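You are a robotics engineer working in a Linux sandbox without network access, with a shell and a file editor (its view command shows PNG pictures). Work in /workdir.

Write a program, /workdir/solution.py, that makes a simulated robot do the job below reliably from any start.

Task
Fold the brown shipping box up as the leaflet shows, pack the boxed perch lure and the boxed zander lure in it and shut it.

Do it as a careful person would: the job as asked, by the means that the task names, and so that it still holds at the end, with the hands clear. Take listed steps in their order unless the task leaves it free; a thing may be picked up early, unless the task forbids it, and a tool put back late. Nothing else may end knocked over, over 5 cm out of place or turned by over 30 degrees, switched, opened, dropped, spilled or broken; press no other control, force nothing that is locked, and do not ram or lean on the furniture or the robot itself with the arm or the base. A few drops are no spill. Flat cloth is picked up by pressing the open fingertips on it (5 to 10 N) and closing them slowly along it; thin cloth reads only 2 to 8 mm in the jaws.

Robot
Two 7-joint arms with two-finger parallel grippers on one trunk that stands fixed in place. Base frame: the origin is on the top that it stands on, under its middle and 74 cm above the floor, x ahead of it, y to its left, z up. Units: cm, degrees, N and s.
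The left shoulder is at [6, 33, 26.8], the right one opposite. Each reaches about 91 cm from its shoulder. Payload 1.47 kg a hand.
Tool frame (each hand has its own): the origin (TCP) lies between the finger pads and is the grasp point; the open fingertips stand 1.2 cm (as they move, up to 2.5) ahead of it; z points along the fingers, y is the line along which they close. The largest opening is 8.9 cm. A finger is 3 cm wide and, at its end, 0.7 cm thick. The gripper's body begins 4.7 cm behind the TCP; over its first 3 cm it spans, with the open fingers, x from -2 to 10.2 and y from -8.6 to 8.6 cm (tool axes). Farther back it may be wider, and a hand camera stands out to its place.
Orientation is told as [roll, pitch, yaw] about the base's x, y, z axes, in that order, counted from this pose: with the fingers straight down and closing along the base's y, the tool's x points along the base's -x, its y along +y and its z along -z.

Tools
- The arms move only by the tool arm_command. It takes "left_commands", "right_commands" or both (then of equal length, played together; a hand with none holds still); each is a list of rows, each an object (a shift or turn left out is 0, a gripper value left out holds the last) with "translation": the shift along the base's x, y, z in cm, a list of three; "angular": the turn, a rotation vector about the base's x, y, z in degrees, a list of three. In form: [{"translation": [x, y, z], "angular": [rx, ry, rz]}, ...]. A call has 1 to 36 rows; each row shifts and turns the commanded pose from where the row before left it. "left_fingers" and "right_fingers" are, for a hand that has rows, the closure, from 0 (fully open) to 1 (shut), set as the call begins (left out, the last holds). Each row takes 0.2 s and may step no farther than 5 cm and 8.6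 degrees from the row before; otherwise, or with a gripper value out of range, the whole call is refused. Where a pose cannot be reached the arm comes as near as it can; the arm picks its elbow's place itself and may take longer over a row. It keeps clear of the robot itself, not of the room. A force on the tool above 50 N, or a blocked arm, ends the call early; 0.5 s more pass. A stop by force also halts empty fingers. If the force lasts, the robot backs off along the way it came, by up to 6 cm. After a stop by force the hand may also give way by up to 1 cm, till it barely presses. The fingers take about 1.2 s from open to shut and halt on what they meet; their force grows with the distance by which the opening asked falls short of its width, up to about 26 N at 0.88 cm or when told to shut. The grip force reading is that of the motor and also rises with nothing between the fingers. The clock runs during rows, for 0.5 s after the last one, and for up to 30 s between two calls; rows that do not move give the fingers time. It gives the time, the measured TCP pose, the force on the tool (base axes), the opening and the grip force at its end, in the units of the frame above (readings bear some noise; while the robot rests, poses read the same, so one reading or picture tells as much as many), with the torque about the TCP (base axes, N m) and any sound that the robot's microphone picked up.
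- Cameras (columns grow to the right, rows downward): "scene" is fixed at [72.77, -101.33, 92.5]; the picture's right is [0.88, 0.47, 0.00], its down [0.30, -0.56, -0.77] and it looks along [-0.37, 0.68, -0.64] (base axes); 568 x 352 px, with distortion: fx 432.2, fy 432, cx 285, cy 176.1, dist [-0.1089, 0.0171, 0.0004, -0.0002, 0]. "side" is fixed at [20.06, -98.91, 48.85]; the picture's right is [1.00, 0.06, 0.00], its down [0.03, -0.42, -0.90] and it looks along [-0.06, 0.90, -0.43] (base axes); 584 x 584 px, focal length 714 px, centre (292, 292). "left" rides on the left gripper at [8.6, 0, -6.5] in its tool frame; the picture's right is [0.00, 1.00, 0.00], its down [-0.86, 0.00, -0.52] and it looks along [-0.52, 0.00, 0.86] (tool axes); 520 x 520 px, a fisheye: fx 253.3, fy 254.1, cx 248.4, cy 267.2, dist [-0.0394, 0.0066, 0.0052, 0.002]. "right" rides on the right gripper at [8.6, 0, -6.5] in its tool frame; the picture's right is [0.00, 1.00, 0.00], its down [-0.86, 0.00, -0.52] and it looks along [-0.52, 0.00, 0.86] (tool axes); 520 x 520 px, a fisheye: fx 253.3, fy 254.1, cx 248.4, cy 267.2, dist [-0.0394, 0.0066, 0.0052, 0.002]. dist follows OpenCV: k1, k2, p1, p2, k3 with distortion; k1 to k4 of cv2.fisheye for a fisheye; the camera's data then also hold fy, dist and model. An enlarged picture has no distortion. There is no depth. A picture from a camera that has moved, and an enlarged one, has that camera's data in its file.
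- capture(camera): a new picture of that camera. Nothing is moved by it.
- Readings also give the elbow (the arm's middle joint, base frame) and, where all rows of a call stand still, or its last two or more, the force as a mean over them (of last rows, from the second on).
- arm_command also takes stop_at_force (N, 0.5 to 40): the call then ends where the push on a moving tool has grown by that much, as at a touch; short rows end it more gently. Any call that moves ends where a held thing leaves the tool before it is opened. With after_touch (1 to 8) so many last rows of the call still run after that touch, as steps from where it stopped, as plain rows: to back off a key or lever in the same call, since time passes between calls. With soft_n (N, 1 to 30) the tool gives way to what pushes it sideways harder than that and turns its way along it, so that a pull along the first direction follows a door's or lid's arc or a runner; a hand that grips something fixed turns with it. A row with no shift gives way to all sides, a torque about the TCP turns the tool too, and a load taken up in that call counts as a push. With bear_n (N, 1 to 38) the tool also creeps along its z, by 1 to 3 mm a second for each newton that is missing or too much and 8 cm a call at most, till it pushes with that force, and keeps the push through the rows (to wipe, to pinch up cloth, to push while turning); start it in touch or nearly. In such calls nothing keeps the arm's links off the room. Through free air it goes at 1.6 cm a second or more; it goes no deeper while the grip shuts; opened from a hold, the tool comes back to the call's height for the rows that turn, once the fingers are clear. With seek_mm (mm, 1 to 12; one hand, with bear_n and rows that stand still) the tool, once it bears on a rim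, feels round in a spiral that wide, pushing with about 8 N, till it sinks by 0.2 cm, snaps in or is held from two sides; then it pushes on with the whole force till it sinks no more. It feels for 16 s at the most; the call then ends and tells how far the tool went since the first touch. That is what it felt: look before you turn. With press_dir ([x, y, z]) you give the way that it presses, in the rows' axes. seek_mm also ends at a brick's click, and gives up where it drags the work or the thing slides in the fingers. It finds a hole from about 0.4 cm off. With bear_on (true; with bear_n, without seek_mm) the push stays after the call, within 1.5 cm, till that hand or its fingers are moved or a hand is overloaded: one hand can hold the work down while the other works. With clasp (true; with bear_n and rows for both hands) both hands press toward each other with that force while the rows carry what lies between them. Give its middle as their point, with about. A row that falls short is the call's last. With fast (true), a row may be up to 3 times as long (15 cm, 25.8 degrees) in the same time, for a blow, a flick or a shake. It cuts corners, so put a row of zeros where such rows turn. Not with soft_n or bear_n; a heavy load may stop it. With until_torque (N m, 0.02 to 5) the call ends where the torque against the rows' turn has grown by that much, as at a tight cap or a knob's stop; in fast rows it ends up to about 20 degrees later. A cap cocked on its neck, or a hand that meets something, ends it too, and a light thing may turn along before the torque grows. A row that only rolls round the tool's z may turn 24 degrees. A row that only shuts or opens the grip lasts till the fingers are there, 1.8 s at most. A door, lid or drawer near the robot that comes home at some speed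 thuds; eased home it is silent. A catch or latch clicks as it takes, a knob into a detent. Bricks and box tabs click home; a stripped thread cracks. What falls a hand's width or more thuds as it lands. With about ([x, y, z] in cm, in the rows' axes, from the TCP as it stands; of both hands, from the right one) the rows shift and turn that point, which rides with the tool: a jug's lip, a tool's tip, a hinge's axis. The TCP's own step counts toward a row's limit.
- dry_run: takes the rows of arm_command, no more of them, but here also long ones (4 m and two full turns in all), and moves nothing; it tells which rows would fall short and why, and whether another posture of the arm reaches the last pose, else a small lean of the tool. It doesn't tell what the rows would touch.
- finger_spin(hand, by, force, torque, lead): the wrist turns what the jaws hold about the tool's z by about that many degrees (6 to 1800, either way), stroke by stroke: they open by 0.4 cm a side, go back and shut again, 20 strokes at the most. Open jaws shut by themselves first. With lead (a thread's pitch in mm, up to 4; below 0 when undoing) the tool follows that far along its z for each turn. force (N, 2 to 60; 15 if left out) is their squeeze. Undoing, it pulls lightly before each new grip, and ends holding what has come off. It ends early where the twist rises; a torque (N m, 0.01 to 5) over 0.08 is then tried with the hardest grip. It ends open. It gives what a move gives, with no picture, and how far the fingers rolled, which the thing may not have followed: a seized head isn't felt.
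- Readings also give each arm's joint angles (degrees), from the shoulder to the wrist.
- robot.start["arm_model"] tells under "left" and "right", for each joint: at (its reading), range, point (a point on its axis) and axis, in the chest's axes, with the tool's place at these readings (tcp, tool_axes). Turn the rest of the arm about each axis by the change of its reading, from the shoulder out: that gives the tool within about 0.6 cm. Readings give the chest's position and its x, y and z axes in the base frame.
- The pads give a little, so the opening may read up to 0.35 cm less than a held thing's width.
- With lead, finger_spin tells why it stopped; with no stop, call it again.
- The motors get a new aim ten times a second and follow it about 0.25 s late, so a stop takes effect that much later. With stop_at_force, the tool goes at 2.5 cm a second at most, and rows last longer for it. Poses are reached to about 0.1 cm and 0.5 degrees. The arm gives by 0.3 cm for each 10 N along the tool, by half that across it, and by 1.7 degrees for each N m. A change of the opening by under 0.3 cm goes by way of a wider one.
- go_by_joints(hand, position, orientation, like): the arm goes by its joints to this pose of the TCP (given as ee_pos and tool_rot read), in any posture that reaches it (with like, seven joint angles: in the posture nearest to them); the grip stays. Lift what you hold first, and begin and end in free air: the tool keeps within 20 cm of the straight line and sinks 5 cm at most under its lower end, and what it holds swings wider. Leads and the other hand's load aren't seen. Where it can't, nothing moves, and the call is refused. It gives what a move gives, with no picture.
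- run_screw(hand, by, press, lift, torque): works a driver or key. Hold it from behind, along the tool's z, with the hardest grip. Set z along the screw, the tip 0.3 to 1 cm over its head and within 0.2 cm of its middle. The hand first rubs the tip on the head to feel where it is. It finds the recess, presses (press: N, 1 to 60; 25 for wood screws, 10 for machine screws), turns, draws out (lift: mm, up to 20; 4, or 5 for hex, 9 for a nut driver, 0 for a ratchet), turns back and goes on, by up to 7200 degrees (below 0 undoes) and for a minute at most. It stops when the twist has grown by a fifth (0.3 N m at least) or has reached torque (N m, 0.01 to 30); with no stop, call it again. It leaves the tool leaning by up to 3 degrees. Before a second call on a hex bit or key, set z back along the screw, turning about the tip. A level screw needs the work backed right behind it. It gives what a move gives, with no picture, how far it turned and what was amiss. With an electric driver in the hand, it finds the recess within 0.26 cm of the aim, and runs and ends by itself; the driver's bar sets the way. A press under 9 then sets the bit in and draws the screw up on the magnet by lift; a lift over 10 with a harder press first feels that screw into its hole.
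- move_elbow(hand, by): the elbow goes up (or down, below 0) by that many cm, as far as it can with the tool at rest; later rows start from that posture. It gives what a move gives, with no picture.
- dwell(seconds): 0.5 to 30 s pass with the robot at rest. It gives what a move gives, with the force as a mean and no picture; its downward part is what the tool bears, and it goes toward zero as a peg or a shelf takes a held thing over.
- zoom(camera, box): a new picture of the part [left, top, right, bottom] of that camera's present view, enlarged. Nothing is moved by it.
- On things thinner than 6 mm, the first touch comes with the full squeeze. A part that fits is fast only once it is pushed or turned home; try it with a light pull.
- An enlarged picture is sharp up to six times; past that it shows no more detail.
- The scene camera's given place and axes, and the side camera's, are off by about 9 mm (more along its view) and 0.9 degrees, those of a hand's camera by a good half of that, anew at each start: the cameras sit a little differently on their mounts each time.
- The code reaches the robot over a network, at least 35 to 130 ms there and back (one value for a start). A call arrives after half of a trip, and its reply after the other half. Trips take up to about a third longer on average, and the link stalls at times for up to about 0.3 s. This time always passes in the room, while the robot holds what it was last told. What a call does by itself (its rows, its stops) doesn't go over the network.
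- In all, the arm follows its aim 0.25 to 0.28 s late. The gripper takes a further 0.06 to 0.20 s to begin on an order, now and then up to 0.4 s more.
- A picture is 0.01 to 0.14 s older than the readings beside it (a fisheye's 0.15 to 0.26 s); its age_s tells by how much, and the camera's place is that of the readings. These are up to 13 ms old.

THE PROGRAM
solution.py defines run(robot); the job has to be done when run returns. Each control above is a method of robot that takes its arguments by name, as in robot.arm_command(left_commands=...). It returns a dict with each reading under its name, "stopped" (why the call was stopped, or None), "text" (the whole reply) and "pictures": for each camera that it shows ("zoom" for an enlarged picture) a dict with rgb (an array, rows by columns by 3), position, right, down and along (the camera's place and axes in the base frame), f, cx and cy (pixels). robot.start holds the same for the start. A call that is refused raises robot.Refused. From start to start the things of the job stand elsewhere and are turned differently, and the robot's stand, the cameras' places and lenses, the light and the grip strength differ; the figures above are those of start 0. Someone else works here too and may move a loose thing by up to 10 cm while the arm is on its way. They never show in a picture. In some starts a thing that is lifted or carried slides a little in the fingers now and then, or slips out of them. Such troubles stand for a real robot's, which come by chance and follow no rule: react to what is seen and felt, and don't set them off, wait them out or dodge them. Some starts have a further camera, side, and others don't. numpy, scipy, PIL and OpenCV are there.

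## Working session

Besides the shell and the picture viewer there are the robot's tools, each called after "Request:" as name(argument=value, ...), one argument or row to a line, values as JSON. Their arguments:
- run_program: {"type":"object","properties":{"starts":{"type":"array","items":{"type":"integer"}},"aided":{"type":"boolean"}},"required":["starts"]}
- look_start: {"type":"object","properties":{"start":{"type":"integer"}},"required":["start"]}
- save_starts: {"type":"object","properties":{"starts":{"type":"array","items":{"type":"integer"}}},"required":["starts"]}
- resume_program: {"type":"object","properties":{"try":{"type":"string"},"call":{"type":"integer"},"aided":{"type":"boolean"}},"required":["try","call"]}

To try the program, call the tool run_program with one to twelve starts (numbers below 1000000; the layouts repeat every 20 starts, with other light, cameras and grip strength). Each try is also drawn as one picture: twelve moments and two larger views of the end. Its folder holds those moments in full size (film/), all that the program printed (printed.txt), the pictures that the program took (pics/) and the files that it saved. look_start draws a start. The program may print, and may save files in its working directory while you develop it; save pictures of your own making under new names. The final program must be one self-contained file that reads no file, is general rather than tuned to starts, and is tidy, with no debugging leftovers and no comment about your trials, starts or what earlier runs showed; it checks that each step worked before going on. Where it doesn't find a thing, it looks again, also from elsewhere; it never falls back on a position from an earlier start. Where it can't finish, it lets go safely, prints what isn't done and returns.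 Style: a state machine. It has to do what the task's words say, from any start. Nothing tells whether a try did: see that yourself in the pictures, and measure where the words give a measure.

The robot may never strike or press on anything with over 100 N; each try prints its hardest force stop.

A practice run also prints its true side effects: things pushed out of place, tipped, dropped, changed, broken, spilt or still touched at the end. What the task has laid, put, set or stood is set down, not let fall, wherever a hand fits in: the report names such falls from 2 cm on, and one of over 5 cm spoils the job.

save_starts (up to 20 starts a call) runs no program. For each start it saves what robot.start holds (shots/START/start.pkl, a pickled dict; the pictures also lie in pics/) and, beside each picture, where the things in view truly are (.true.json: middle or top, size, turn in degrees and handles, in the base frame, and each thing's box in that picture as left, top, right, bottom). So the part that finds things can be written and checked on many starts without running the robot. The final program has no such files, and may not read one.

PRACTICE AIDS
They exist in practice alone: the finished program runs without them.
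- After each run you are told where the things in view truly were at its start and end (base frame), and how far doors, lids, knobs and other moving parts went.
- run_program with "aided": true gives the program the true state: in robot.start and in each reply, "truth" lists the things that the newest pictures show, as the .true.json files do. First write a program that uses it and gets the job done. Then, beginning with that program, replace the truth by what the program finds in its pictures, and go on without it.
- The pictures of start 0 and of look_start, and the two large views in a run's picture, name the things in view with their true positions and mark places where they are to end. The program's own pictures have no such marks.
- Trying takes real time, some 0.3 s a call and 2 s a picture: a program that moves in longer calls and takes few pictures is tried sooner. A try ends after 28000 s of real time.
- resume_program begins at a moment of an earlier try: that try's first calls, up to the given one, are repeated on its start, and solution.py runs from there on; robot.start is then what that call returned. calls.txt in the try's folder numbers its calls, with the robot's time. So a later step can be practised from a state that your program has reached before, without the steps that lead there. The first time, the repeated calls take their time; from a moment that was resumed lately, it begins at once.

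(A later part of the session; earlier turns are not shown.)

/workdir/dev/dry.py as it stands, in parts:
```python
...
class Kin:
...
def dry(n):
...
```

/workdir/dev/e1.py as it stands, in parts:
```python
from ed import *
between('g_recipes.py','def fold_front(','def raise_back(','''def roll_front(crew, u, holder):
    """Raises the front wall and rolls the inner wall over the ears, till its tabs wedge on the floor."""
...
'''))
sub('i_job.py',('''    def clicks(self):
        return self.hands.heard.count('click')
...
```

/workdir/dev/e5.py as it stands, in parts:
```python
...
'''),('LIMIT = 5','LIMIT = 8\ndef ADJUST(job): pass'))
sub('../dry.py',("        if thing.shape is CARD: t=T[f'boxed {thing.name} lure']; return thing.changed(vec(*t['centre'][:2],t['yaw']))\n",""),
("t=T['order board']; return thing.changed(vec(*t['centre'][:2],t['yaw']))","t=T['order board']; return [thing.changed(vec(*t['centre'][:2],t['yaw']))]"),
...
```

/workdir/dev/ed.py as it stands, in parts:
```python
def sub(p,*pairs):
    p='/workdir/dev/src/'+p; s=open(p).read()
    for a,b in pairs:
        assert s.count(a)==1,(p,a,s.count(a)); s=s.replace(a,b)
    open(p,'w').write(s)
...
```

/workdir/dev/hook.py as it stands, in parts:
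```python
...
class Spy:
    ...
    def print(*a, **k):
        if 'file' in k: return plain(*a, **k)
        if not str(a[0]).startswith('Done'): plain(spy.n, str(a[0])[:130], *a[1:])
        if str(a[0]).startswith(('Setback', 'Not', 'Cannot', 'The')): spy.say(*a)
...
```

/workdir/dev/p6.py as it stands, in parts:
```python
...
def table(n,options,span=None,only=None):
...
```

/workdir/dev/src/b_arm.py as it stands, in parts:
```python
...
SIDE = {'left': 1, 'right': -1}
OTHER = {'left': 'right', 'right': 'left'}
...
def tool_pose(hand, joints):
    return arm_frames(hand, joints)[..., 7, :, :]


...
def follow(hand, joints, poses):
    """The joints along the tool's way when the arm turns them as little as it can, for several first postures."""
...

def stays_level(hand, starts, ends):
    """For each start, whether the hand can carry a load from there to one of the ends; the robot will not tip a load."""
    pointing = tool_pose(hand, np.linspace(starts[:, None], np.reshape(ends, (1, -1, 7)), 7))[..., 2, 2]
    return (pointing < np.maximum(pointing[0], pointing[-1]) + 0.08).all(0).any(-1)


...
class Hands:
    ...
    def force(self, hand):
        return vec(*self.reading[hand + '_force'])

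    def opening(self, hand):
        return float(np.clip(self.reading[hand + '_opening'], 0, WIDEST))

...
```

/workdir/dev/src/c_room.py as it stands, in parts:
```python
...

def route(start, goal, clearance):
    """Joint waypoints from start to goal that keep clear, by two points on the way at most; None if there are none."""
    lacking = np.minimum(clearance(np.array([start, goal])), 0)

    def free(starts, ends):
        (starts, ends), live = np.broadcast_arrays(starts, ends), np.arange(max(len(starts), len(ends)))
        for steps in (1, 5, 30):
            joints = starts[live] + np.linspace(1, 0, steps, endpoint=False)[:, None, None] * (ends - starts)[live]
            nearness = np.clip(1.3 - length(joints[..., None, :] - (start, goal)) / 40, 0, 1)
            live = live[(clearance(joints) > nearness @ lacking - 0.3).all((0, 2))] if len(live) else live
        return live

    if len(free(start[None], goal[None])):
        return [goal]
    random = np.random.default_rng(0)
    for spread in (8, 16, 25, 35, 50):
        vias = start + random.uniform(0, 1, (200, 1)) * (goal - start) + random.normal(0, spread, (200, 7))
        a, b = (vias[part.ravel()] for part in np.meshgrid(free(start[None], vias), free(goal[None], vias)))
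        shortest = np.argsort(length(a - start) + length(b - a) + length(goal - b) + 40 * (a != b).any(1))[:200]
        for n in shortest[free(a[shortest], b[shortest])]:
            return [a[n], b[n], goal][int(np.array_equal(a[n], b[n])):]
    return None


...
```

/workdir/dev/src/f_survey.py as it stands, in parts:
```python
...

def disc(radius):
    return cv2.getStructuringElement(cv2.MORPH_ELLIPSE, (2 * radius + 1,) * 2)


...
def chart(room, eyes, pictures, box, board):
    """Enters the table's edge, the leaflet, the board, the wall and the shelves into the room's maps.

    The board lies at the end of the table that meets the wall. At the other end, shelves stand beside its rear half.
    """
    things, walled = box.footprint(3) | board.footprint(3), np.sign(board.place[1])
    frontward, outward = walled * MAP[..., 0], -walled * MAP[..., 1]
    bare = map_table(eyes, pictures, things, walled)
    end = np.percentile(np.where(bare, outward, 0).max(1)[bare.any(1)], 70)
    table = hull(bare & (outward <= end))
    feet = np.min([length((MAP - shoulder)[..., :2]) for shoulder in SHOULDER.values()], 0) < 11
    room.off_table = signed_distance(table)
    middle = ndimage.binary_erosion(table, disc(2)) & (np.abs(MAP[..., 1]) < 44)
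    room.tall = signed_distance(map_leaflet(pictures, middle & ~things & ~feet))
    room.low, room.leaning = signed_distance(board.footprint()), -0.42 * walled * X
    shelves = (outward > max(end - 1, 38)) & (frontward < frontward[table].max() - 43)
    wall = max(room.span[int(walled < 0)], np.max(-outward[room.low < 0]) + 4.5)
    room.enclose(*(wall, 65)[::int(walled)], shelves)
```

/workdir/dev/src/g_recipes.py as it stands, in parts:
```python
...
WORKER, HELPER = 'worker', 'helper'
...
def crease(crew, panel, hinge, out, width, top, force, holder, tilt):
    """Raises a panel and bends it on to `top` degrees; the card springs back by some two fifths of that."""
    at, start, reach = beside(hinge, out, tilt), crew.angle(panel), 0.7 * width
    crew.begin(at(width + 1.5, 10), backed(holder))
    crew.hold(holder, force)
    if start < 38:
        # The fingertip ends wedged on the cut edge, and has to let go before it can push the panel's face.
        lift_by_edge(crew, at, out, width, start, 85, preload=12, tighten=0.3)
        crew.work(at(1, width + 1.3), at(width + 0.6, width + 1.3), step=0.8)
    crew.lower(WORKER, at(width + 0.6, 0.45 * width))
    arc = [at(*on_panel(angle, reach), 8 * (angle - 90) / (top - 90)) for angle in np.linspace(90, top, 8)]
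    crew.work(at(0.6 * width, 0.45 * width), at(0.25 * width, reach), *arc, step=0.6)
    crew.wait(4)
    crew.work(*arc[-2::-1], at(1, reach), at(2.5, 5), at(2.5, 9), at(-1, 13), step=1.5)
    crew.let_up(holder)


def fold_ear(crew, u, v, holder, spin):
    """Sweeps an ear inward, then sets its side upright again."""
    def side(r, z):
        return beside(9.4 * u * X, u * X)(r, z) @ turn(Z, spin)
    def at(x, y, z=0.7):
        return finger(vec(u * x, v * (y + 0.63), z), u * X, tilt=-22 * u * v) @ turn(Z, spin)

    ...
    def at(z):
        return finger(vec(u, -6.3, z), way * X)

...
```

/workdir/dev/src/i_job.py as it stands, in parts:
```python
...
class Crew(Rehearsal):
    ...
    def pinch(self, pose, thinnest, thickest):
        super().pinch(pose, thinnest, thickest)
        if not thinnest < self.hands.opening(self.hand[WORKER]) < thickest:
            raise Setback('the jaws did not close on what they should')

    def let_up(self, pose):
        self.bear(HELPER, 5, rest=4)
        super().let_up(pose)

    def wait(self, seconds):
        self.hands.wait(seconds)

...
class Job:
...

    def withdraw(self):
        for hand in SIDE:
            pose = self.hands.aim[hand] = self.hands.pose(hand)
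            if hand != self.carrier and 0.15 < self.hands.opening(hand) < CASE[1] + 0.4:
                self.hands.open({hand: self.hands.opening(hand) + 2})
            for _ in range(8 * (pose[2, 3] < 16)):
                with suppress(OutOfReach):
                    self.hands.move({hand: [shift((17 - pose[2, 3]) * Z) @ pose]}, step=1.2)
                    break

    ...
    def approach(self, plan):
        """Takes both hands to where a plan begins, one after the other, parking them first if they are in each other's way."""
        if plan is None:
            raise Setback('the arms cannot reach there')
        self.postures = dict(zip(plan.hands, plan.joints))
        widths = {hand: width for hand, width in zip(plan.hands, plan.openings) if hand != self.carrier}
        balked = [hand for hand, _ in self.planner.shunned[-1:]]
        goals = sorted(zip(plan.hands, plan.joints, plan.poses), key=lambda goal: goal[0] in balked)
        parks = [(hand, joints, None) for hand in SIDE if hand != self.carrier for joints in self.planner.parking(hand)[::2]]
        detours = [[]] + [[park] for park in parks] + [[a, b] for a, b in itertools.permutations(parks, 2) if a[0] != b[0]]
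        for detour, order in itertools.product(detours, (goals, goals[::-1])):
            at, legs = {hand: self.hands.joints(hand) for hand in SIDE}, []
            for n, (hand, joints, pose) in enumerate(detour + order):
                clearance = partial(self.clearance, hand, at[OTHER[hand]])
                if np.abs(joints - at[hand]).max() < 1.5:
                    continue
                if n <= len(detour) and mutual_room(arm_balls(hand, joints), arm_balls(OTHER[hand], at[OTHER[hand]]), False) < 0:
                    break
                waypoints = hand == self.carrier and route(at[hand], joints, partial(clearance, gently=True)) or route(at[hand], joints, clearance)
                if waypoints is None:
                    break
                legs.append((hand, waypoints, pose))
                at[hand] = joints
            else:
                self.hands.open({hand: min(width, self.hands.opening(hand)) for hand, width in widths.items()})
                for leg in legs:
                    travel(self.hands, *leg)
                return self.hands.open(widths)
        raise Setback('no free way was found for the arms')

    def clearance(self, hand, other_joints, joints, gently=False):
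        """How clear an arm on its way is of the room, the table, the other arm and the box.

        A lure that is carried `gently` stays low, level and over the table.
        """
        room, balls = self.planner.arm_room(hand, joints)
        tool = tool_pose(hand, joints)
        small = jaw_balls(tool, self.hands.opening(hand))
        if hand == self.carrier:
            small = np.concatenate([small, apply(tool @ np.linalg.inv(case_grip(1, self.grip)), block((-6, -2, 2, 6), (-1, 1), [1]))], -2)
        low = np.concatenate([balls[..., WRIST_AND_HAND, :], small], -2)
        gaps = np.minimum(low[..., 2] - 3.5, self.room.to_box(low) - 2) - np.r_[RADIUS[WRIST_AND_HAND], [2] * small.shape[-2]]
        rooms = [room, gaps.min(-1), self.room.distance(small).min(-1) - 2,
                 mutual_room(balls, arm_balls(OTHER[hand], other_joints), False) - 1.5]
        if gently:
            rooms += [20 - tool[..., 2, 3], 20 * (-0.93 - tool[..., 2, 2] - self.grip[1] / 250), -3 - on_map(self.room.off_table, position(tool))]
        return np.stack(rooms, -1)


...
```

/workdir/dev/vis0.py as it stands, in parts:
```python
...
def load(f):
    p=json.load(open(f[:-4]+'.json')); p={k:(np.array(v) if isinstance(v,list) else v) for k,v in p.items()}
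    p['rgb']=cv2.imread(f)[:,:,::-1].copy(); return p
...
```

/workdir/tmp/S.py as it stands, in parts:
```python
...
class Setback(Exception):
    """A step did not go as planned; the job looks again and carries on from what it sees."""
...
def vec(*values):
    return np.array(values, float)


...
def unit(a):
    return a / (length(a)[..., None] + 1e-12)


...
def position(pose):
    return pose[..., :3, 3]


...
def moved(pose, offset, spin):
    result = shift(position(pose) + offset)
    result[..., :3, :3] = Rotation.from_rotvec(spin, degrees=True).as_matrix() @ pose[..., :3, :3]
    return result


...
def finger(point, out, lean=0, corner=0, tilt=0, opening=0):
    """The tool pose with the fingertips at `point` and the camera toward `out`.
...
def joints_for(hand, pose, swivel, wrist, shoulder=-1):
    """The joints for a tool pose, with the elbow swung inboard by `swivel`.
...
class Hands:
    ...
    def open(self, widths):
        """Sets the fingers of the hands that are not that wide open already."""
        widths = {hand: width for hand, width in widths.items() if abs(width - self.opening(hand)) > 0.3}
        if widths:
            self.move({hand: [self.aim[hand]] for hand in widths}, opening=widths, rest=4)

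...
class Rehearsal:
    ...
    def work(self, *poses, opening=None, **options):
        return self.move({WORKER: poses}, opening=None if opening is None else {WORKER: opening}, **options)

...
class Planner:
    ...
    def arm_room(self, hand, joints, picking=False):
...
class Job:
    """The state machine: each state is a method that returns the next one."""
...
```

View /workdir/tmp/a.png

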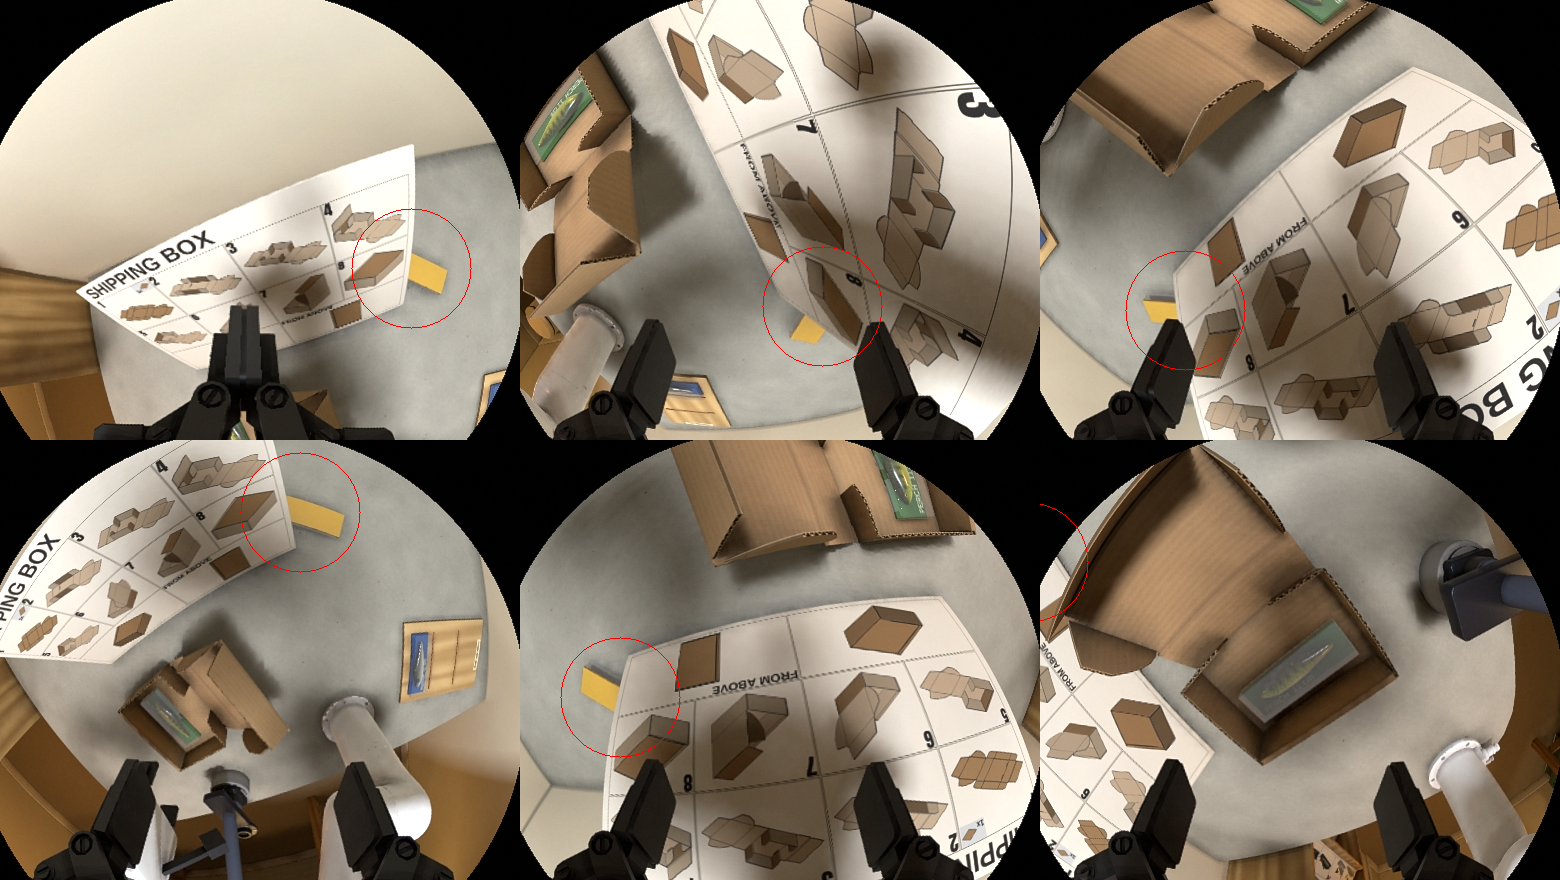

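```bash
cd /workdir; grep -l "left the tool" runs/0[5-6]*/log.txt; grep -h -A4 "left the tool" runs/0[5-6]*/log.txt | cut -c1-220 | head -40; echo; for f in runs/056*/log.txt runs/058*/log.txt runs/059*/log.txt runs/062*/log.txt; do echo -n "$(echo $f | cut -d/ -f2): "; awk '/PLAY put_case/{p=1; printf " |"} /look/{p=0} p&&/go_/{match($0,/\* tip\[[^]]*\]/); split(substr($0,RSTART+6,RLENGTH-7),a," "); printf " %d", a[3]}' $f; echo; done
```

```text
runs/062_start36/log.txt
573  1142 go_  r* tip[-20.1  20.5  34.3] F[0.8 0.6 0.7] o0.0 q[-36 -62  47 143  55  48   5] dq2 thud heard: thud stops so far: 1, the hardest at 50 N stopped (right hand): the held thing left the tool; the commanded pose
573  1142 Setback: stopped (right hand): the held thing left the tool; the commanded pose is now the measured one.
574  1143 dwe   
575  1144 dwe   
577  1144 look67 [  24.     0.1 -171. ] bw=42 flap=79 fw=90 iw=98 lbe=86 lfe=90 ls=90 lw=90 rbe=86 rfe=90 rs=90 rw=91 wt=81 p[23.7, 1.7, 1.3]-170 z[48.9, -38.6, 1.2]-129
577  1144 track box moved [0.  0.  0.2] error [ 0.2 -0.2  0.3] -0.0 quality 0.94 120 

056_start20:  | 12 0 | 0 | 0 | 0 | 0 | 0 | 7 0 | 11 0 | 0 9 10
056_start21: 
056_start22: 
056_start23:  | 0 | 0 | 0 | 0 | 0 | 0 | 0 | 0
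056_start25: 
056_start27:  | 0 | 0 | 0 | 0 | 0 | 0 | 0 | 0 | 0 10
056_start29:  | 9 53 | 0 | 0 | 0 | 9 34
056_start30:  | 0 | 0 | 0 | 0 | 0 | 15 0 | 0 | 7 0 | 0 11
056_start33: 
056_start34: 
056_start36: 
056_start38:  | 0 | 0 | 0 | 0 | 0 | 0 | | | 8 0
058_start21:  | 16 9 34 | 9 34
058_start22:  | 18 9 | 16 15 9
058_start25: 
058_start30:  | 10 9 | 9 | 7 12 9
059_start25: 
059_start33:  | 6 19 9 | 26 9
059_start34:  | 10 13 9 | 11 8 0 | 0 | 17 9
059_start36:  | 27 19 9 | 34 9
062_start25:  | 23 9 | 21 9
062_start36:  | 38 36 9 | 20 34
062_start38:  | 10 0 | 0 | 0 | 27 16 9 | 11 9 34
062_start39:  | 9 13 9 | 6 0 | 20 9
```

```bash
cd /workdir/dev; cat dry.py; cat w10.py; cat ed.py; cat sm.sh
```

```text
"""kinematic dry run of the whole job with oracle eyes"""
import os; os.environ['OMP_NUM_THREADS']=os.environ['OPENBLAS_NUM_THREADS']='1'
from offline import *
np.set_printoptions(precision=1,suppress=True,linewidth=160)
class Kin:
    class Refused(Exception): pass
    def __init__(s,n):
        s.start=pickle.load(open(f'/workdir/shots/{n}/start.pkl','rb')); s.q={h:vec(*s.start[h+'_joint angles']) for h in SIDE}
        s.cmd={h:tool_pose(h,s.q[h]) for h in SIDE}; s.o={h:8.9 for h in SIDE}; s.f={h:0 for h in SIDE}; s.t=0; s.job=None; s.worst={}; s.start=s.reply(); s.calls=0
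    def reply(s,text=''):
        r={'stopped':None,'text':text,'clock':s.t}
        for h in SIDE:
            r[h+'_ee_pos']=position(s.cmd[h]); r[h+'_tool_rot']=Rotation.from_matrix((s.cmd[h]@FINGERS_DOWN)[:3,:3]).as_euler('xyz',degrees=True)
            r[h+'_joint angles']=s.q[h]; r[h+'_opening']=s.o[h]; r[h+'_force']=[0,0,s.f[h]]
        return r
    def watch(s,together):
        b={h:arm_balls(h,s.q[h]) for h in SIDE}
        v={'mutual':mutual_room(b['left'],b['right'],together)}
        for k,f in(('own',lambda h:own_room(b[h])),('room',lambda h:(s.job.room.distance(b[h],True)-RADIUS)[1:].min()),('joint',lambda h:joint_room(s.q[h]))): v[k]=min(f(h) for h in SIDE)
        for k in v:
            if s.t>15 and v[k]<s.worst.get(k,(9,))[0]: s.worst[k]=(round(float(v[k]),1),s.job.step.name if s.job.step else '-',together)
    def arm_command(s,**k):
        rows={h:k[h+'_commands'] for h in SIDE if h+'_commands' in k}; s.calls+=1
        for h in rows:
            s.f[h]=k.get('bear_n',0)
            if h+'_fingers' in k:
                w=8.9*(1-k[h+'_fingers']); s.o[h]=w if w>0 else {6.8:4.7,4.5:.9,2.6:.3,3.6:.3}.get(round(s.o[h],1),0)
        n=len(next(iter(rows.values()))); assert 0<n<=36
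        for i in range(n):
            for h in rows:
                t,a=vec(*rows[h][i]['translation']),vec(*rows[h][i].get('angular',[0,0,0])); assert length(t)<=5 and length(a)<=8.6
                if length(t)+length(a)==0: continue
                s.cmd[h]=moved(s.cmd[h],t,a); q=follow(h,s.q[h][None],[s.cmd[h]])[0,0]
                if q[0]==180 or joint_room(q+(0,0,0,15*(q[3]<90),0,0,0))<-1.5: print('   SHORT',h,s.q[h],q,t,a,i,n); s.cmd[h]=tool_pose(h,s.q[h]); return s.reply('out of reach')
                s.q[h]=q
            s.t+=max(.2,length(t)/2.5 if 'stop_at_force' in k else 0)
            if i%3==0: s.watch(True)
        s.t+=.7; return s.reply()
    def go_by_joints(s,hand,position,orientation,like):
        pose=shift(vec(*position)); pose[:3,:3]=Rotation.from_euler('xyz',orientation,degrees=True).as_matrix(); s.cmd[hand]=pose@FINGERS_DOWN; s.calls+=1
        q=follow(hand,vec(*like)[None],[s.cmd[hand]])[0,0]; s.t+=1+abs(q-s.q[hand]).max()/60
        for s.q[hand] in np.linspace(s.q[hand],q,12): s.watch(False)
        s.f[hand]=0; return s.reply()
    def dry_run(s,**k): return {'text':''}
    def dwell(s,seconds): s.t+=seconds; s.calls+=1; return s.reply()
ONLY=eval(os.environ.get('ONLY','None'))
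def dry(n):
    R=Kin(n); job=R.job=Job(R); M=pickle.load(open(f'/workdir/tmp/room{n}.pkl','rb')); T=survey.truth(n); e=job.eyes; pics=[0]
    def look(*c): R.t+=.5; pics[0]+=len(c) or 2; return []
    def search(thing,P,allowed=True):
        if thing.shape is BOARD: t=T['order board']; return [thing.changed(vec(*t['centre'][:2],t['yaw']))]
        return [thing.changed(M['box'])]
    def find(thing,P):
        if thing.shape is CARD and thing.place is job.board.place: t=T[f'boxed {thing.name} lure']; return thing.changed(vec(*t['centre'][:2],t['yaw']))
        return thing
    def chart(room,eyes,P,box,board):
        for k in ('off_table','tall','low','walls','leaning'): setattr(room,k,M[k])
    e.look=look; e.search=search; e.calibrate=lambda P:Thing('box',BLANK,M['box'],angles={k:v for stage in stages()[:ONLY[0] if ONLY else 0] for st in stage for k,v in st.leaves.items()}) if not ONLY else Thing('box',BLANK,vec(26,-4,0)*(1,np.sign(T['order board']['centre'][1]),1),angles={k:v for stage in stages()[:ONLY[0]] for st in stage for k,v in st.leaves.items()}); e.fit=lambda t,*a,**k:t; e.measure=lambda t,*a:(t,99); e.find=find; job.hands.heard='click'; e.quality=lambda *a:(1,100); S.chart=chart
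    play=job.prepare; t0=time.process_time(); log=[]
    def logged(plan,thing):
        if plan: 
            f=getattr(plan.recipe,'func',plan.recipe).__name__
            log.append((f"{f.split('_')[0].upper()}" if f in('slide_box','drag_blank') else ''.join(w[0] for w in job.step.name.split()[2:]) if f!='pick_case' else 'pick'+str(plan.recipe.keywords['grip']).replace(' ','').replace('(0,0)',''))+':'+plan.hands[0][0]+'!'*int(sum(j[5]<0 for j in plan.joints)))
        return play(plan,thing)
    job.prepare=logged; rel=job.relocate
    def relocate(*a):
        r=rel(*a); log[-1]+=str(tuple(np.round(wrap(job.box.place)).astype(int).tolist())).replace(' ',''); return r
    job.relocate=relocate
    S.print=lambda *a:None if str(a[0]).startswith('Done') else log.append('<<'+str(a[0])+'>>')
    if ONLY: job.stages=job.stages[ONLY[0]:ONLY[1]]
    aside=job.set_aside
    def set_aside(*a,**k):
        r=aside(*a,**k); log.append('ASIDE'+str(job.lures[job.step.lure].place.round(0).astype(int).tolist())); return r
    job.set_aside=set_aside
    job.run()
    print(n,f'cpu {time.process_time()-t0:.0f}s robot {R.t:.0f}s calls {R.calls} pics {pics[0]}',' '.join(log),'\n    ',{k:v for k,v in R.worst.items() if v[0]<-.3},flush=True)
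    return job
if __name__=='__main__':
    for n in map(int,sys.argv[1:]): dry(n)
from looks import *
import sys
cases=[]
for f in sorted(glob.glob('/workdir/runs/05[6-9]*/look*.pkl')+glob.glob('/workdir/runs/0[6-9]*/look*.pkl')):
    d,n=f.split('/')[-2],int(f[-7:-4])
    L=pickle.load(open(f,'rb'))
    if not (L['step'] or '').startswith('pack') or L.get('carrier'): continue
    k=L['step'].split()[2]
    if f'boxed {k} lure' in L['truth'] and L['truth'][f'boxed {k} lure']['centre'][2]<2.5: cases.append((d,n,k))
print(len(cases)); cases=[c for c in cases if c[2]=='zander' or c[1]%3==0]
S.LEAST=0.2; out=[]
for d,n,k in cases[int(sys.argv[1])::2]:
    eyes,P,true,bel,L=load(d,n); t=L['truth'][f'boxed {k} lure']
    z=Thing(k,CARD,vec(*t['centre'][:2],t['yaw']),t['centre'][2]-1,behind=true); row=[]
    cands=None
    for S.FAINT in (.1,.07,.05):
        g=eyes.fit(z.changed(z.place+(.3,-.3,2)),P)
        if cands is None: cands=[c for c in eyes.search_card(z,P) if length(c.place[:2]-z.place[:2])>2.5]
        row.append((eyes.quality(g,P),length(g.place[:2]-z.place[:2]),[eyes.quality(c,P) for c in cands]))
    out.append((d,n,k,z.share_inside(),row,[c.place for c in cands]))
pickle.dump(out,open(f'/tmp/w10_{sys.argv[1]}.pkl','wb'))
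def sub(p,*pairs):
    p='/workdir/dev/src/'+p; s=open(p).read()
    for a,b in pairs:
        assert s.count(a)==1,(p,a,s.count(a)); s=s.replace(a,b)
    open(p,'w').write(s)
def between(p,start,end,new):
    p='/workdir/dev/src/'+p; s=open(p).read(); i=s.index(start); j=s.index(end,i) if end else len(s)
    open(p,'w').write(s[:i]+new+s[j:])
#!/bin/bash
# sm.sh runprefix : short summary of each log
for d in /workdir/runs/$1*; do echo "== $(basename $d) $(tail -1 $d/log.txt | cut -c1-10)"; grep -E "Setback|Not done|Cannot|CRASH|LOST|OFF|REFUSED|Traceback|leant|The box" $d/log.txt | sed 's/  */ /g' | cut -c1-${2:-170}; grep " look" $d/log.txt | tail -1 | sed 's/  */ /g'; done
```

```bash
cd /workdir/dev; cat > /tmp/e.py <<'E'
from ed import *
sub('g_recipes.py',
("""    crew.let_up(holder)
    crew.pinch(at(1.4), 0.6, 1.3)
    # Opened under load, the pads draw the inner wall down, so that its tabs dip into the slots.
    crew.work(at(0.55), step=0.15, rest=2)
    crew.work(at(0.55), opening=3, rest=4)
""","""    crew.work(at(0.7), step=0.3, rest=2)
    crew.pinch(at(0.7), 0.6, 1.3)
    crew.let_up(holder)
    # Opened under load, the pads draw the inner wall down, so that its tabs dip into the slots.
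    crew.work(at(0), step=0.15, rest=2)
    crew.work(at(0), opening=3, rest=4)
"""))
sub('i_job.py',
("""        super().pinch(pose, thinnest, thickest)
        if not thinnest < self.hands.opening(self.hand[WORKER]) < thickest:
            raise Setback('the jaws did not close on what they should')
""","""        \"\"\"Card gives way slowly, so jaws that stand too wide are given time.\"\"\"
        super().pinch(pose, thinnest, thickest)
        for _ in range(8):
            if self.hands.opening(self.hand[WORKER]) > thickest:
                self.wait(1.5)
        if not thinnest < self.hands.opening(self.hand[WORKER]) < thickest:
            raise Setback('the jaws did not close on what they should')
"""),
("""    def withdraw(self):
        for hand in SIDE:
""","""    def withdraw(self):
        \"\"\"Lifts the hands, last the one that holds the box down.\"\"\"
        for hand in sorted(SIDE, key=lambda hand: self.hands.force(hand)[2]):
"""),
("""                clearance = partial(self.clearance, hand, at[OTHER[hand]])
""",""),
("""                waypoints = hand == self.carrier and route(at[hand], joints, partial(clearance, gently=True)) or route(at[hand], joints, clearance)
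""","""                waypoints = self.way(hand, at[hand], joints, at[OTHER[hand]])
"""),
("""    def clearance(self, hand, other_joints, joints, gently=False):
        \"\"\"How clear an arm on its way is of the room, the table, the other arm and the box.

        A lure that is carried `gently` stays low, level and over the table.
        \"\"\"
""","""    def way(self, hand, start, goal, other_joints):
        \"\"\"Joint waypoints for an arm, or None. A lure is carried as low as can be.\"\"\"
        for ceiling in (15, 20, 26) if hand == self.carrier else ():
            waypoints = route(start, goal, partial(self.clearance, hand, other_joints, ceiling), partial(levelled, hand, ceiling - 2))
            if waypoints:
                return waypoints
        return route(start, goal, partial(self.clearance, hand, other_joints, None))

    def clearance(self, hand, other_joints, ceiling, joints):
        \"\"\"How clear an arm on its way is of the room, the table, the other arm and the box.

        Under a `ceiling` the hand also has to stay level and over the table.
        \"\"\"
"""),
("""        if gently:
            rooms += [20 - tool""","""        if ceiling:
            rooms += [ceiling - tool"""))
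sub('c_room.py',
("def route(start, goal, clearance):","def route(start, goal, clearance, adjusted=np.asarray):"),
("vias = start + random.uniform(0, 1, (200, 1)) * (goal - start) + random.normal(0, spread, (200, 7))","vias = adjusted(start + random.uniform(0, 1, (200, 1)) * (goal - start) + random.normal(0, spread, (200, 7)))"))
sub('b_arm.py',
("def stays_level(", '''def levelled(hand, height, joints):
    """The postures near these that have the fingers pointing down, with the TCP at that height."""
    for _ in range(3):
        tool = tool_pose(hand, joints)
        offset, spin = np.clip(height - tool[:, 2, 3:], -12, 12) * Z, np.degrees(np.cross(tool[:, :3, 2], -Z))
        joints = follow(hand, joints, [moved(tool, offset, spin)])[:, 0]
    return joints


def stays_level('''))
sub('f_survey.py',
("""    wall = max(room.span[int(walled < 0)], np.max(-outward[room.low < 0]) + 4.5)
""","""    corner = np.max(-outward[room.low < 0])
    wall = max(room.span[int(walled < 0)], np.clip(TABLE_LENGTH - end, corner + 1, corner + 4.5))
"""),
("def disc(radius):","TABLE_LENGTH = 118\n\n\ndef disc(radius):"))
sub('../dry.py',
("    job.set_aside=set_aside\n","""    job.set_aside=set_aside; way=job.way; e.mottled=lambda *a:True
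    def my_way(hand,start,goal,other):
        t=time.process_time(); w=way(hand,start,goal,other)
        if hand==job.carrier and w: q=[start,*w]; log.append('z%.0f/%.1fs'%(max(tool_pose(hand,np.linspace(a,b,12))[:,2,3].max() for a,b in zip(q,q[1:])),time.process_time()-t))
        return w
    job.way=my_way
"""))
E
PYTHONPATH=. python3 /tmp/e.py; (ONLY="(6,8)" python3 dry.py 0 2 5 10 13 16 18 19 > /tmp/d1 2>&1 & ONLY="(6,8)" python3 dry.py 1 3 4 7 9 14 15 17 > /tmp/d2 2>&1; wait); cat /tmp/d1 /tmp/d2 | cut -c1-300
```

```text
Still running in the background as job /tmp/bash_jobs.1000/d6b96621048e (pid 4738).
```

```bash
cat /tmp/d1 /tmp/d2 | cut -c1-300
```

```text
0 cpu 6s robot 139s calls 60 pics 26 SLIDE:l(30,-12,-10) pick:r pl:r z15/0.4s pick:r zl:r z15/0.4s <<The box is folded, packed and shut.>> 
     {}
1 cpu 7s robot 137s calls 57 pics 26 pick:r pl:r z14/0.3s SLIDE:l(27,-18,-10) pick:r zl:r z15/0.3s <<The box is folded, packed and shut.>> 
     {}
3 cpu 15s robot 174s calls 75 pics 30 SLIDE:l(30,-15,-10) pick(0,-18):l z26/0.7s ASIDE[30, -36, -90] pick:r! pl:r! z13/0.8s pick:r zl:r z31/1.5s <<The box is folded, packed and shut.>> 
     {}
4 cpu 8s robot 137s calls 56 pics 26 SLIDE:l(30,-15,-10) pick:r pl:r z15/0.2s pick:r zl:r z25/1.4s <<The box is folded, packed and shut.>> 
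     {}
7 cpu 5s robot 117s calls 49 pics 22 pick:l! pl:l! z26/1.1s pick:r zl:r z25/1.5s <<The box is folded, packed and shut.>> 
     {}
9 cpu 8s robot 127s calls 51 pics 26 SLIDE:l(27,-18,-10) pick:l pl:l z26/1.5s pick:r zl:r z19/1.1s <<The box is folded, packed and shut.>> 
     {}
14 cpu 5s robot 119s calls 51 pics 22 pick:l! pl:l! z13/0.8s pick:l! zl:l! z16/0.9s <<The box is folded, packed and shut.>> 
     {}
15 cpu 3s robot 114s calls 47 pics 22 pick:l! pl:l! z13/0.3s pick:l! zl:l! z15/0.2s <<The box is folded, packed and shut.>> 
     {}
17 cpu 4s robot 111s calls 45 pics 22 pick:l! pl:l! z24/1.4s pick:l! zl:l! z13/0.2s <<The box is folded, packed and shut.>> 
     {}
```

```bash
kill -- -$(cat /tmp/bash_jobs.1000/d6b96621048e/pid); cd /workdir/dev; cat > t_.py <<'E'
import faulthandler; faulthandler.dump_traceback_later(45,exit=True)
import dry as D, sys, time
from dry import *
o=Job.count
def c(self,what,limit): print(what,round(time.process_time()),self.box and self.box.place,flush=True); o(self,what,limit)
Job.count=c
D.dry(2)
E
ONLY="(6,8)" python3 t_.py 2>&1 | tail -40 & ONLY="(6,8)" timeout 100 python3 dry.py 5 10 13 16 18 19; wait
```

```text
5 cpu 5s robot 126s calls 55 pics 22 pick:r! pl:r! z13/0.3s pick:r! zl:r! z13/0.4s <<The box is folded, packed and shut.>> 
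     {}
10 cpu 4s robot 116s calls 49 pics 22 pick:l! pl:l! z16/0.8s pick:l! zl:l! z19/0.8s <<The box is folded, packed and shut.>> 
     {}
13 cpu 5s robot 126s calls 55 pics 22 pick:r! pl:r! z13/0.5s pick:r! zl:r! z17/1.1s <<The box is folded, packed and shut.>> 
     {}
16 cpu 6s robot 106s calls 42 pics 22 pick:r pl:r z53/1.5s pick:r zl:r z22/1.9s <<The box is folded, packed and shut.>> 
     {}
18 cpu 4s robot 112s calls 48 pics 22 pick:l! pl:l! z18/1.0s pick:l! zl:l! z20/0.9s <<The box is folded, packed and shut.>> 
     {}
19 cpu 5s robot 121s calls 53 pics 22 pick:l! pl:l! z15/1.0s pick:l! zl:l! z24/1.1s <<The box is folded, packed and shut.>> 
     {}
survey the table 0 None
find the perch lure 1 [26. -4.  0.]
pack the perch lure 3 [26. -4.  0.]
move the box 13 [26. -4.  0.]
pack the perch lure 15 [ 27.  -6. 320.]
Timeout (0:00:45)!
Thread 0x00007fba55502780 (most recent call first):
  File "/workdir/tmp/S.py", line 146 in segment_distance
  File "/workdir/tmp/S.py", line 305 in stand_distance
  File "/workdir/tmp/S.py", line 310 in own_room
  File "/workdir/tmp/S.py", line 1479 in arm_room
  File "/workdir/tmp/S.py", line 2091 in clearance
  File "/workdir/tmp/S.py", line 478 in free
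  File "/workdir/tmp/S.py", line 486 in route
  File "/workdir/tmp/S.py", line 2084 in way
  File "/workdir/dev/dry.py", line 76 in my_way
  File "/workdir/tmp/S.py", line 2066 in approach
  File "/workdir/tmp/S.py", line 2044 in prepare
  File "/workdir/dev/dry.py", line 64 in logged
  File "/workdir/tmp/S.py", line 1931 in pick
  File "/workdir/tmp/S.py", line 1783 in run
  File "/workdir/dev/dry.py", line 80 in dry
  File "/workdir/dev/t_.py", line 7 in <module>
```

```bash
cd /workdir/dev; cat > t_.py <<'E'
import faulthandler; faulthandler.dump_traceback_later(40,exit=True)
import dry as D, sys, time
from dry import *
o=Job.way
def c(self,hand,start,goal,other):
    t=time.process_time(); w=o(self,hand,start,goal,other)
    print(hand,start.round(),goal.round(),position(tool_pose(hand,goal)),'other',position(tool_pose(OTHER[hand],other)),self.clearance(hand,other,None,np.array([start,goal])).ravel(),w is not None,round(time.process_time()-t,1),flush=True); return w
Job.way=c
D.dry(2)
E
ONLY="(6,8)" python3 t_.py 2>&1 | head -30 | cut -c1-250
```

```text
left [-48. -62.  25. 154.  22.  86. 142.] [ -6. -39.  24. 133.  15.  83.  12.] [33.  19.  31.4] other [46.3 -0.2 28.8] [ 2.2 19.  -1.  25.   5.2 25.4 13.   8.5] True 0.0
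right [  28.    8.   12.   97.   -2.   75. -140.] [-20. -43.  33. 132.  22.  86.   4.] [ 33.  -19.   31.4] other [33.  19.  31.4] [-0.4 22.8 -0.3  8.5  7.2 25.4 13.  22.1] True 0.0
left [ -6. -39.  24. 133.  15.  83.  12.] [ -11.  -21.   24.  122.   25.  100. -144.] [31.  15.5 31.2] other [ 33.  -19.   31.4] [ 5.2 25.4 13.  22.1  4.8 25.2 10.  21.5] True 0.0
right [-20. -43.  33. 132.  22.  86.   4.] [ -11.  -21.   24.  122.   25.  100. -144.] [ 31.  -15.5  31.2] other [31.  15.5 31.2] [ 7.2 25.4 13.  21.5  4.8 25.2 10.  19.5] True 0.0
left [ -11.  -21.   24.  122.   25.  100. -144.] [ -2. -33.  15. 120.   8.  92.  38.] [35.  22.  38.4] other [ 31.  -15.5  31.2] [ 4.8 10.6 20.8 19.5  3.2 19.1 15.3 25.7] True 0.0
right [ -11.  -21.   24.  122.   25.  100. -144.] [ 87.  40. -18.  60.  11.  81.  91.] [20.6 30.6 23.3] other [35.  22.  38.4] [ 8.7 21.  29.4 25.7  1.7 10.   6.3  0.6] False 1.0
left [ -11.  -21.   24.  122.   25.  100. -144.] [-14. -37.  16. 139.  10.  77.  61.] [36.  29.  28.4] other [ 31.  -15.5  31.2] [ 4.8 10.6 20.8 19.5  5.9 14.9 11.4 30.8] True 0.0
left [ -11.  -21.   24.  122.   25.  100. -144.] [-14. -37.  16. 139.  10.  77.  61.] [36.  29.  28.4] other [ 31.  -15.5  31.2] [ 4.8 10.6 20.8 19.5  5.9 14.9 11.4 30.8] True 0.0
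left [-14. -37.  16. 139.  10.  77.  61.] [ -2. -33.  15. 120.   8.  92.  38.] [35.  22.  38.4] other [ 31.  -15.5  31.2] [ 5.9 14.9 11.4 30.8  3.2 19.1 15.3 25.7] True 0.0
right [ -11.  -21.   24.  122.   25.  100. -144.] [ 87.  40. -18.  60.  11.  81.  91.] [20.6 30.6 23.3] other [35.  22.  38.4] [ 8.7 21.  29.4 25.7  1.7 10.   6.3  0.6] False 0.9
left [ -11.  -21.   24.  122.   25.  100. -144.] [-33. -22.  28. 115.  10.  85.  55.] [44.  32.  35.4] other [ 31.  -15.5  31.2] [ 4.8 10.6 20.8 19.5  2.9 24.   8.4 33.2] True 0.0
right [ -11.  -21.   24.  122.   25.  100. -144.] [ 87.  40. -18.  60.  11.  81.  91.] [20.6 30.6 23.3] other [44.  32.  35.4] [ 8.7 21.  29.4 33.2  1.7 10.   6.3 -1.3] True 0.0
left [-33. -22.  28. 115.  10.  85.  55.] [ -2. -33.  15. 120.   8.  92.  38.] [35.  22.  38.4] other [20.6 30.6 23.3] [ 2.9 24.   8.4 -1.3  3.2 19.1 15.3  0.6] True 0.0
right [ 87.  40. -18.  60.  11.  81.  91.] [-19. -29.   9.  88.   5. 121.  55.] [ 30.  -33.   54.4] other [35.  22.  38.4] [ 1.7 10.   6.3  0.6  9.7 48.4 27.4 36.2] False 0.9
left [ -2. -33.  15. 120.   8.  92.  38.] [-33. -22.  28. 115.  10.  85.  55.] [44.  32.  35.4] other [20.6 30.6 23.3] [ 3.2 19.1 15.3  0.6  2.9 24.   8.4 -1.3] True 0.0
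left [ -2. -33.  15. 120.   8.  92.  38.] [-33. -22.  28. 115.  10.  85.  55.] [44.  32.  35.4] other [20.6 30.6 23.3] [ 3.2 19.1 15.3  0.6  2.9 24.   8.4 -1.3] True 0.0
right [ 87.  40. -18.  60.  11.  81.  91.] [-19. -29.   9.  88.   5. 121.  55.] [ 30.  -33.   54.4] other [44.  32.  35.4] [ 1.7 10.   6.3 -1.3  9.7 48.4 27.4 35.7] True 0.7
left [-33. -22.  28. 115.  10.  85.  55.] [ 65.   7.  -0. 123.   0.  50.  65.] [ 26.  -10.3  14.5] other [ 30.  -33.   54.4] [ 2.9 24.   8.4 35.7  8.3  3.7 22.1  9.7] True 0.0
left [ 61.   4.   8. 123.  -1.  53.  29.] [ -2. -33.  15. 120.   8.  92.  38.] [35.  22.  38.4] other [ 30.  -33.   54.4] [ 7.6  5.7 26.3  6.9  3.2 19.7 17.7 36.2] True 0.0
right [-19. -29.   9.  88.   5. 121.  55.] [  89.   51.  -31.   62. -145.  -58.  145.] [18.8 26.1 13. ] other [35.  22.  38.4] [ 9.7 46.4 27.4 36.2  2.5  7.1  7.8 -0.2] False 0.8
left [ 61.   4.   8. 123.  -1.  53.  29.] [-14. -37.  16. 139.  10.  77.  61.] [36.  29.  28.4] other [ 30.  -33.   54.4] [ 7.6  5.7 26.3  6.9  5.9 16.4 12.6 35.1] True 0.0
left [ 61.   4.   8. 123.  -1.  53.  29.] [-14. -37.  16. 139.  10.  77.  61.] [36.  29.  28.4] other [ 30.  -33.   54.4] [ 7.6  5.7 26.3  6.9  5.9 16.4 12.6 35.1] True 0.0
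left [-14. -37.  16. 139.  10.  77.  61.] [ -2. -33.  15. 120.   8.  92.  38.] [35.  22.  38.4] other [ 30.  -33.   54.4] [ 5.9 16.4 12.6 35.1  3.2 19.7 17.7 36.2] True 0.0
right [-19. -29.   9.  88.   5. 121.  55.] [  89.   51.  -31.   62. -145.  -58.  145.] [18.8 26.1 13. ] other [35.  22.  38.4] [ 9.7 46.4 27.4 36.2  2.5  7.1  7.8 -0.2] False 0.8
left [ 61.   4.   8. 123.  -1.  53.  29.] [-33. -22.  28. 115.  10.  85.  55.] [44.  32.  35.4] other [ 30.  -33.   54.4] [ 7.6  5.7 26.3  6.9  2.9 24.9  9.6 35.7] True 0.0
left [ 61.   4.   8. 123.  -1.  53.  29.] [-33. -22.  28. 115.  10.  85.  55.] [44.  32.  35.4] other [ 30.  -33.   54.4] [ 7.6  5.7 26.3  6.9  2.9 24.9  9.6 35.7] True 0.0
left [-33. -22.  28. 115.  10.  85.  55.] [ -2. -33.  15. 120.   8.  92.  38.] [35.  22.  38.4] other [ 30.  -33.   54.4] [ 2.9 24.9  9.6 35.7  3.2 19.7 17.7 36.2] True 0.0
right [-19. -29.   9.  88.   5. 121.  55.] [  89.   51.  -31.   62. -145.  -58.  145.] [18.8 26.1 13. ] other [35.  22.  38.4] [ 9.7 46.4 27.4 36.2  2.5  7.1  7.8 -0.2] False 0.8
left [ 61.   4.   8. 123.  -1.  53.  29.] [ -2. -33.  15. 120.   8.  92.  38.] [35.  22.  38.4] other [ 30.  -33.   54.4] [ 7.6  5.7 26.3  6.9  3.2 19.7 17.7 36.2] True 0.0
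right [-19. -29.   9.  88.   5. 121.  55.] [  89.   51.  -31.   62. -145.  -58.  145.] [18.8 26.1 13. ] other [35.  22.  38.4] [ 9.7 46.4 27.4 36.2  2.5  7.1  7.8 -0.2] False 0.8
```

```bash
cd /workdir/dev; cat > t_.py <<'E'
from dry import *
for n in (2,4,0,5,16,10):
    R=Kin(n); job=Job(R); M=pickle.load(open(f'/workdir/tmp/room{n}.pkl','rb'))
    for k in ('off_table','tall','low','walls','leaning'): setattr(job.room,k,M[k])
    for hand in SIDE:
        C=((36, 29, 26, 0.5), (36, 33, 33, -1), (44, 32, 33, 0.5), (30, 33, 52, 0.5), (35, 22, 36, 2),(30,33,52,2),(32,30,56,1),(32,34,58,9),(32,34,58,-9),(40,32,52,2),(48,33,45,2))
        poses = np.array([finger(vec(x, y * SIDE[hand], z), unit(vec(ahead, SIDE[hand], 0))) for x, y, z, ahead in C])
        print(n,hand,[job.planner.arm_room(hand,joints_for(hand, poses, sw, 1))[0].clip(-9,9) for sw in (15,40)])
E
python3 t_.py
```

```text
2 left [array([5.9, 3.6, 2.9, 1.9, 3.2, 5.3, 4.1, 2.3, 1.9, 5. , 5.6]), array([5.9, 3.6, 2.9, 1.9, 9. , 6. , 5. , 2. , 2. , 5.9, 6. ])]
2 right [array([8.9, 9. , 9. , 9. , 9. , 9. , 5.3, 2.3, 1.9, 6.2, 8.5]), array([9. , 9. , 9. , 8.9, 9. , 8.9, 5. , 2. , 2. , 5.9, 8.1])]
4 left [array([5.9, 3.6, 2.9, 1.9, 3.2, 5.3, 4.1, 2.3, 1.9, 5. , 5.6]), array([5.9, 3.6, 2.9, 1.9, 9. , 6. , 5. , 2. , 2. , 5.9, 6. ])]
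4 right [array([8.9, 9. , 9. , 9. , 9. , 9. , 5.3, 2.3, 1.9, 6.2, 8.5]), array([9. , 9. , 9. , 8.9, 9. , 8.9, 5. , 2. , 2. , 5.9, 8.1])]
0 left [array([6.9, 4.6, 3.9, 2.9, 4.2, 6.3, 5.1, 2.3, 1.9, 6. , 6.6]), array([6.9, 4.6, 3.9, 2.9, 9. , 7. , 5. , 2. , 2. , 5.9, 7. ])]
0 right [array([8.9, 9. , 9. , 9. , 9. , 9. , 5.3, 2.3, 1.9, 6.2, 8.5]), array([9. , 9. , 9. , 8.9, 9. , 8.9, 5. , 2. , 2. , 5.9, 8.1])]
5 left [array([-0.1,  1.6, -3.1, -3. ,  9. , -0. ,  0.6,  0.5,  0.2,  1. , -0. ]), array([-0.1,  1.6, -3.1, -3. ,  9. , -0. ,  0.6,  0.5,  0.2,  1. , -0. ])]
5 right [array([8.9, 9. , 9. , 9. , 9. , 9. , 5.3, 2.3, 1.9, 6.2, 8.5]), array([9. , 9. , 9. , 8.9, 9. , 8.9, 5. , 2. , 2. , 5.9, 8.1])]
16 left [array([-0.1,  1.6, -3.1, -3. ,  9. , -0. ,  0.6,  0.5,  0.2,  1. , -0. ]), array([-0.1,  1.6, -3.1, -3. ,  9. , -0. ,  0.6,  0.5,  0.2,  1. , -0. ])]
16 right [array([8.9, 9. , 9. , 9. , 9. , 9. , 5.3, 2.3, 1.9, 6.2, 8.5]), array([9. , 9. , 9. , 8.9, 9. , 8.9, 5. , 2. , 2. , 5.9, 8.1])]
10 left [array([8.9, 9. , 9. , 9. , 9. , 9. , 5.3, 2.3, 1.9, 6.2, 8.5]), array([9. , 9. , 9. , 8.9, 9. , 8.9, 5. , 2. , 2. , 5.9, 8.1])]
10 right [array([5.7, 6.7, 9. , 7.2, 5.6, 7.2, 5.3, 2.3, 1.9, 6.2, 8.5]), array([9. , 9. , 9. , 8.9, 9. , 8.9, 5. , 2. , 2. , 5.9, 8.1])]
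```

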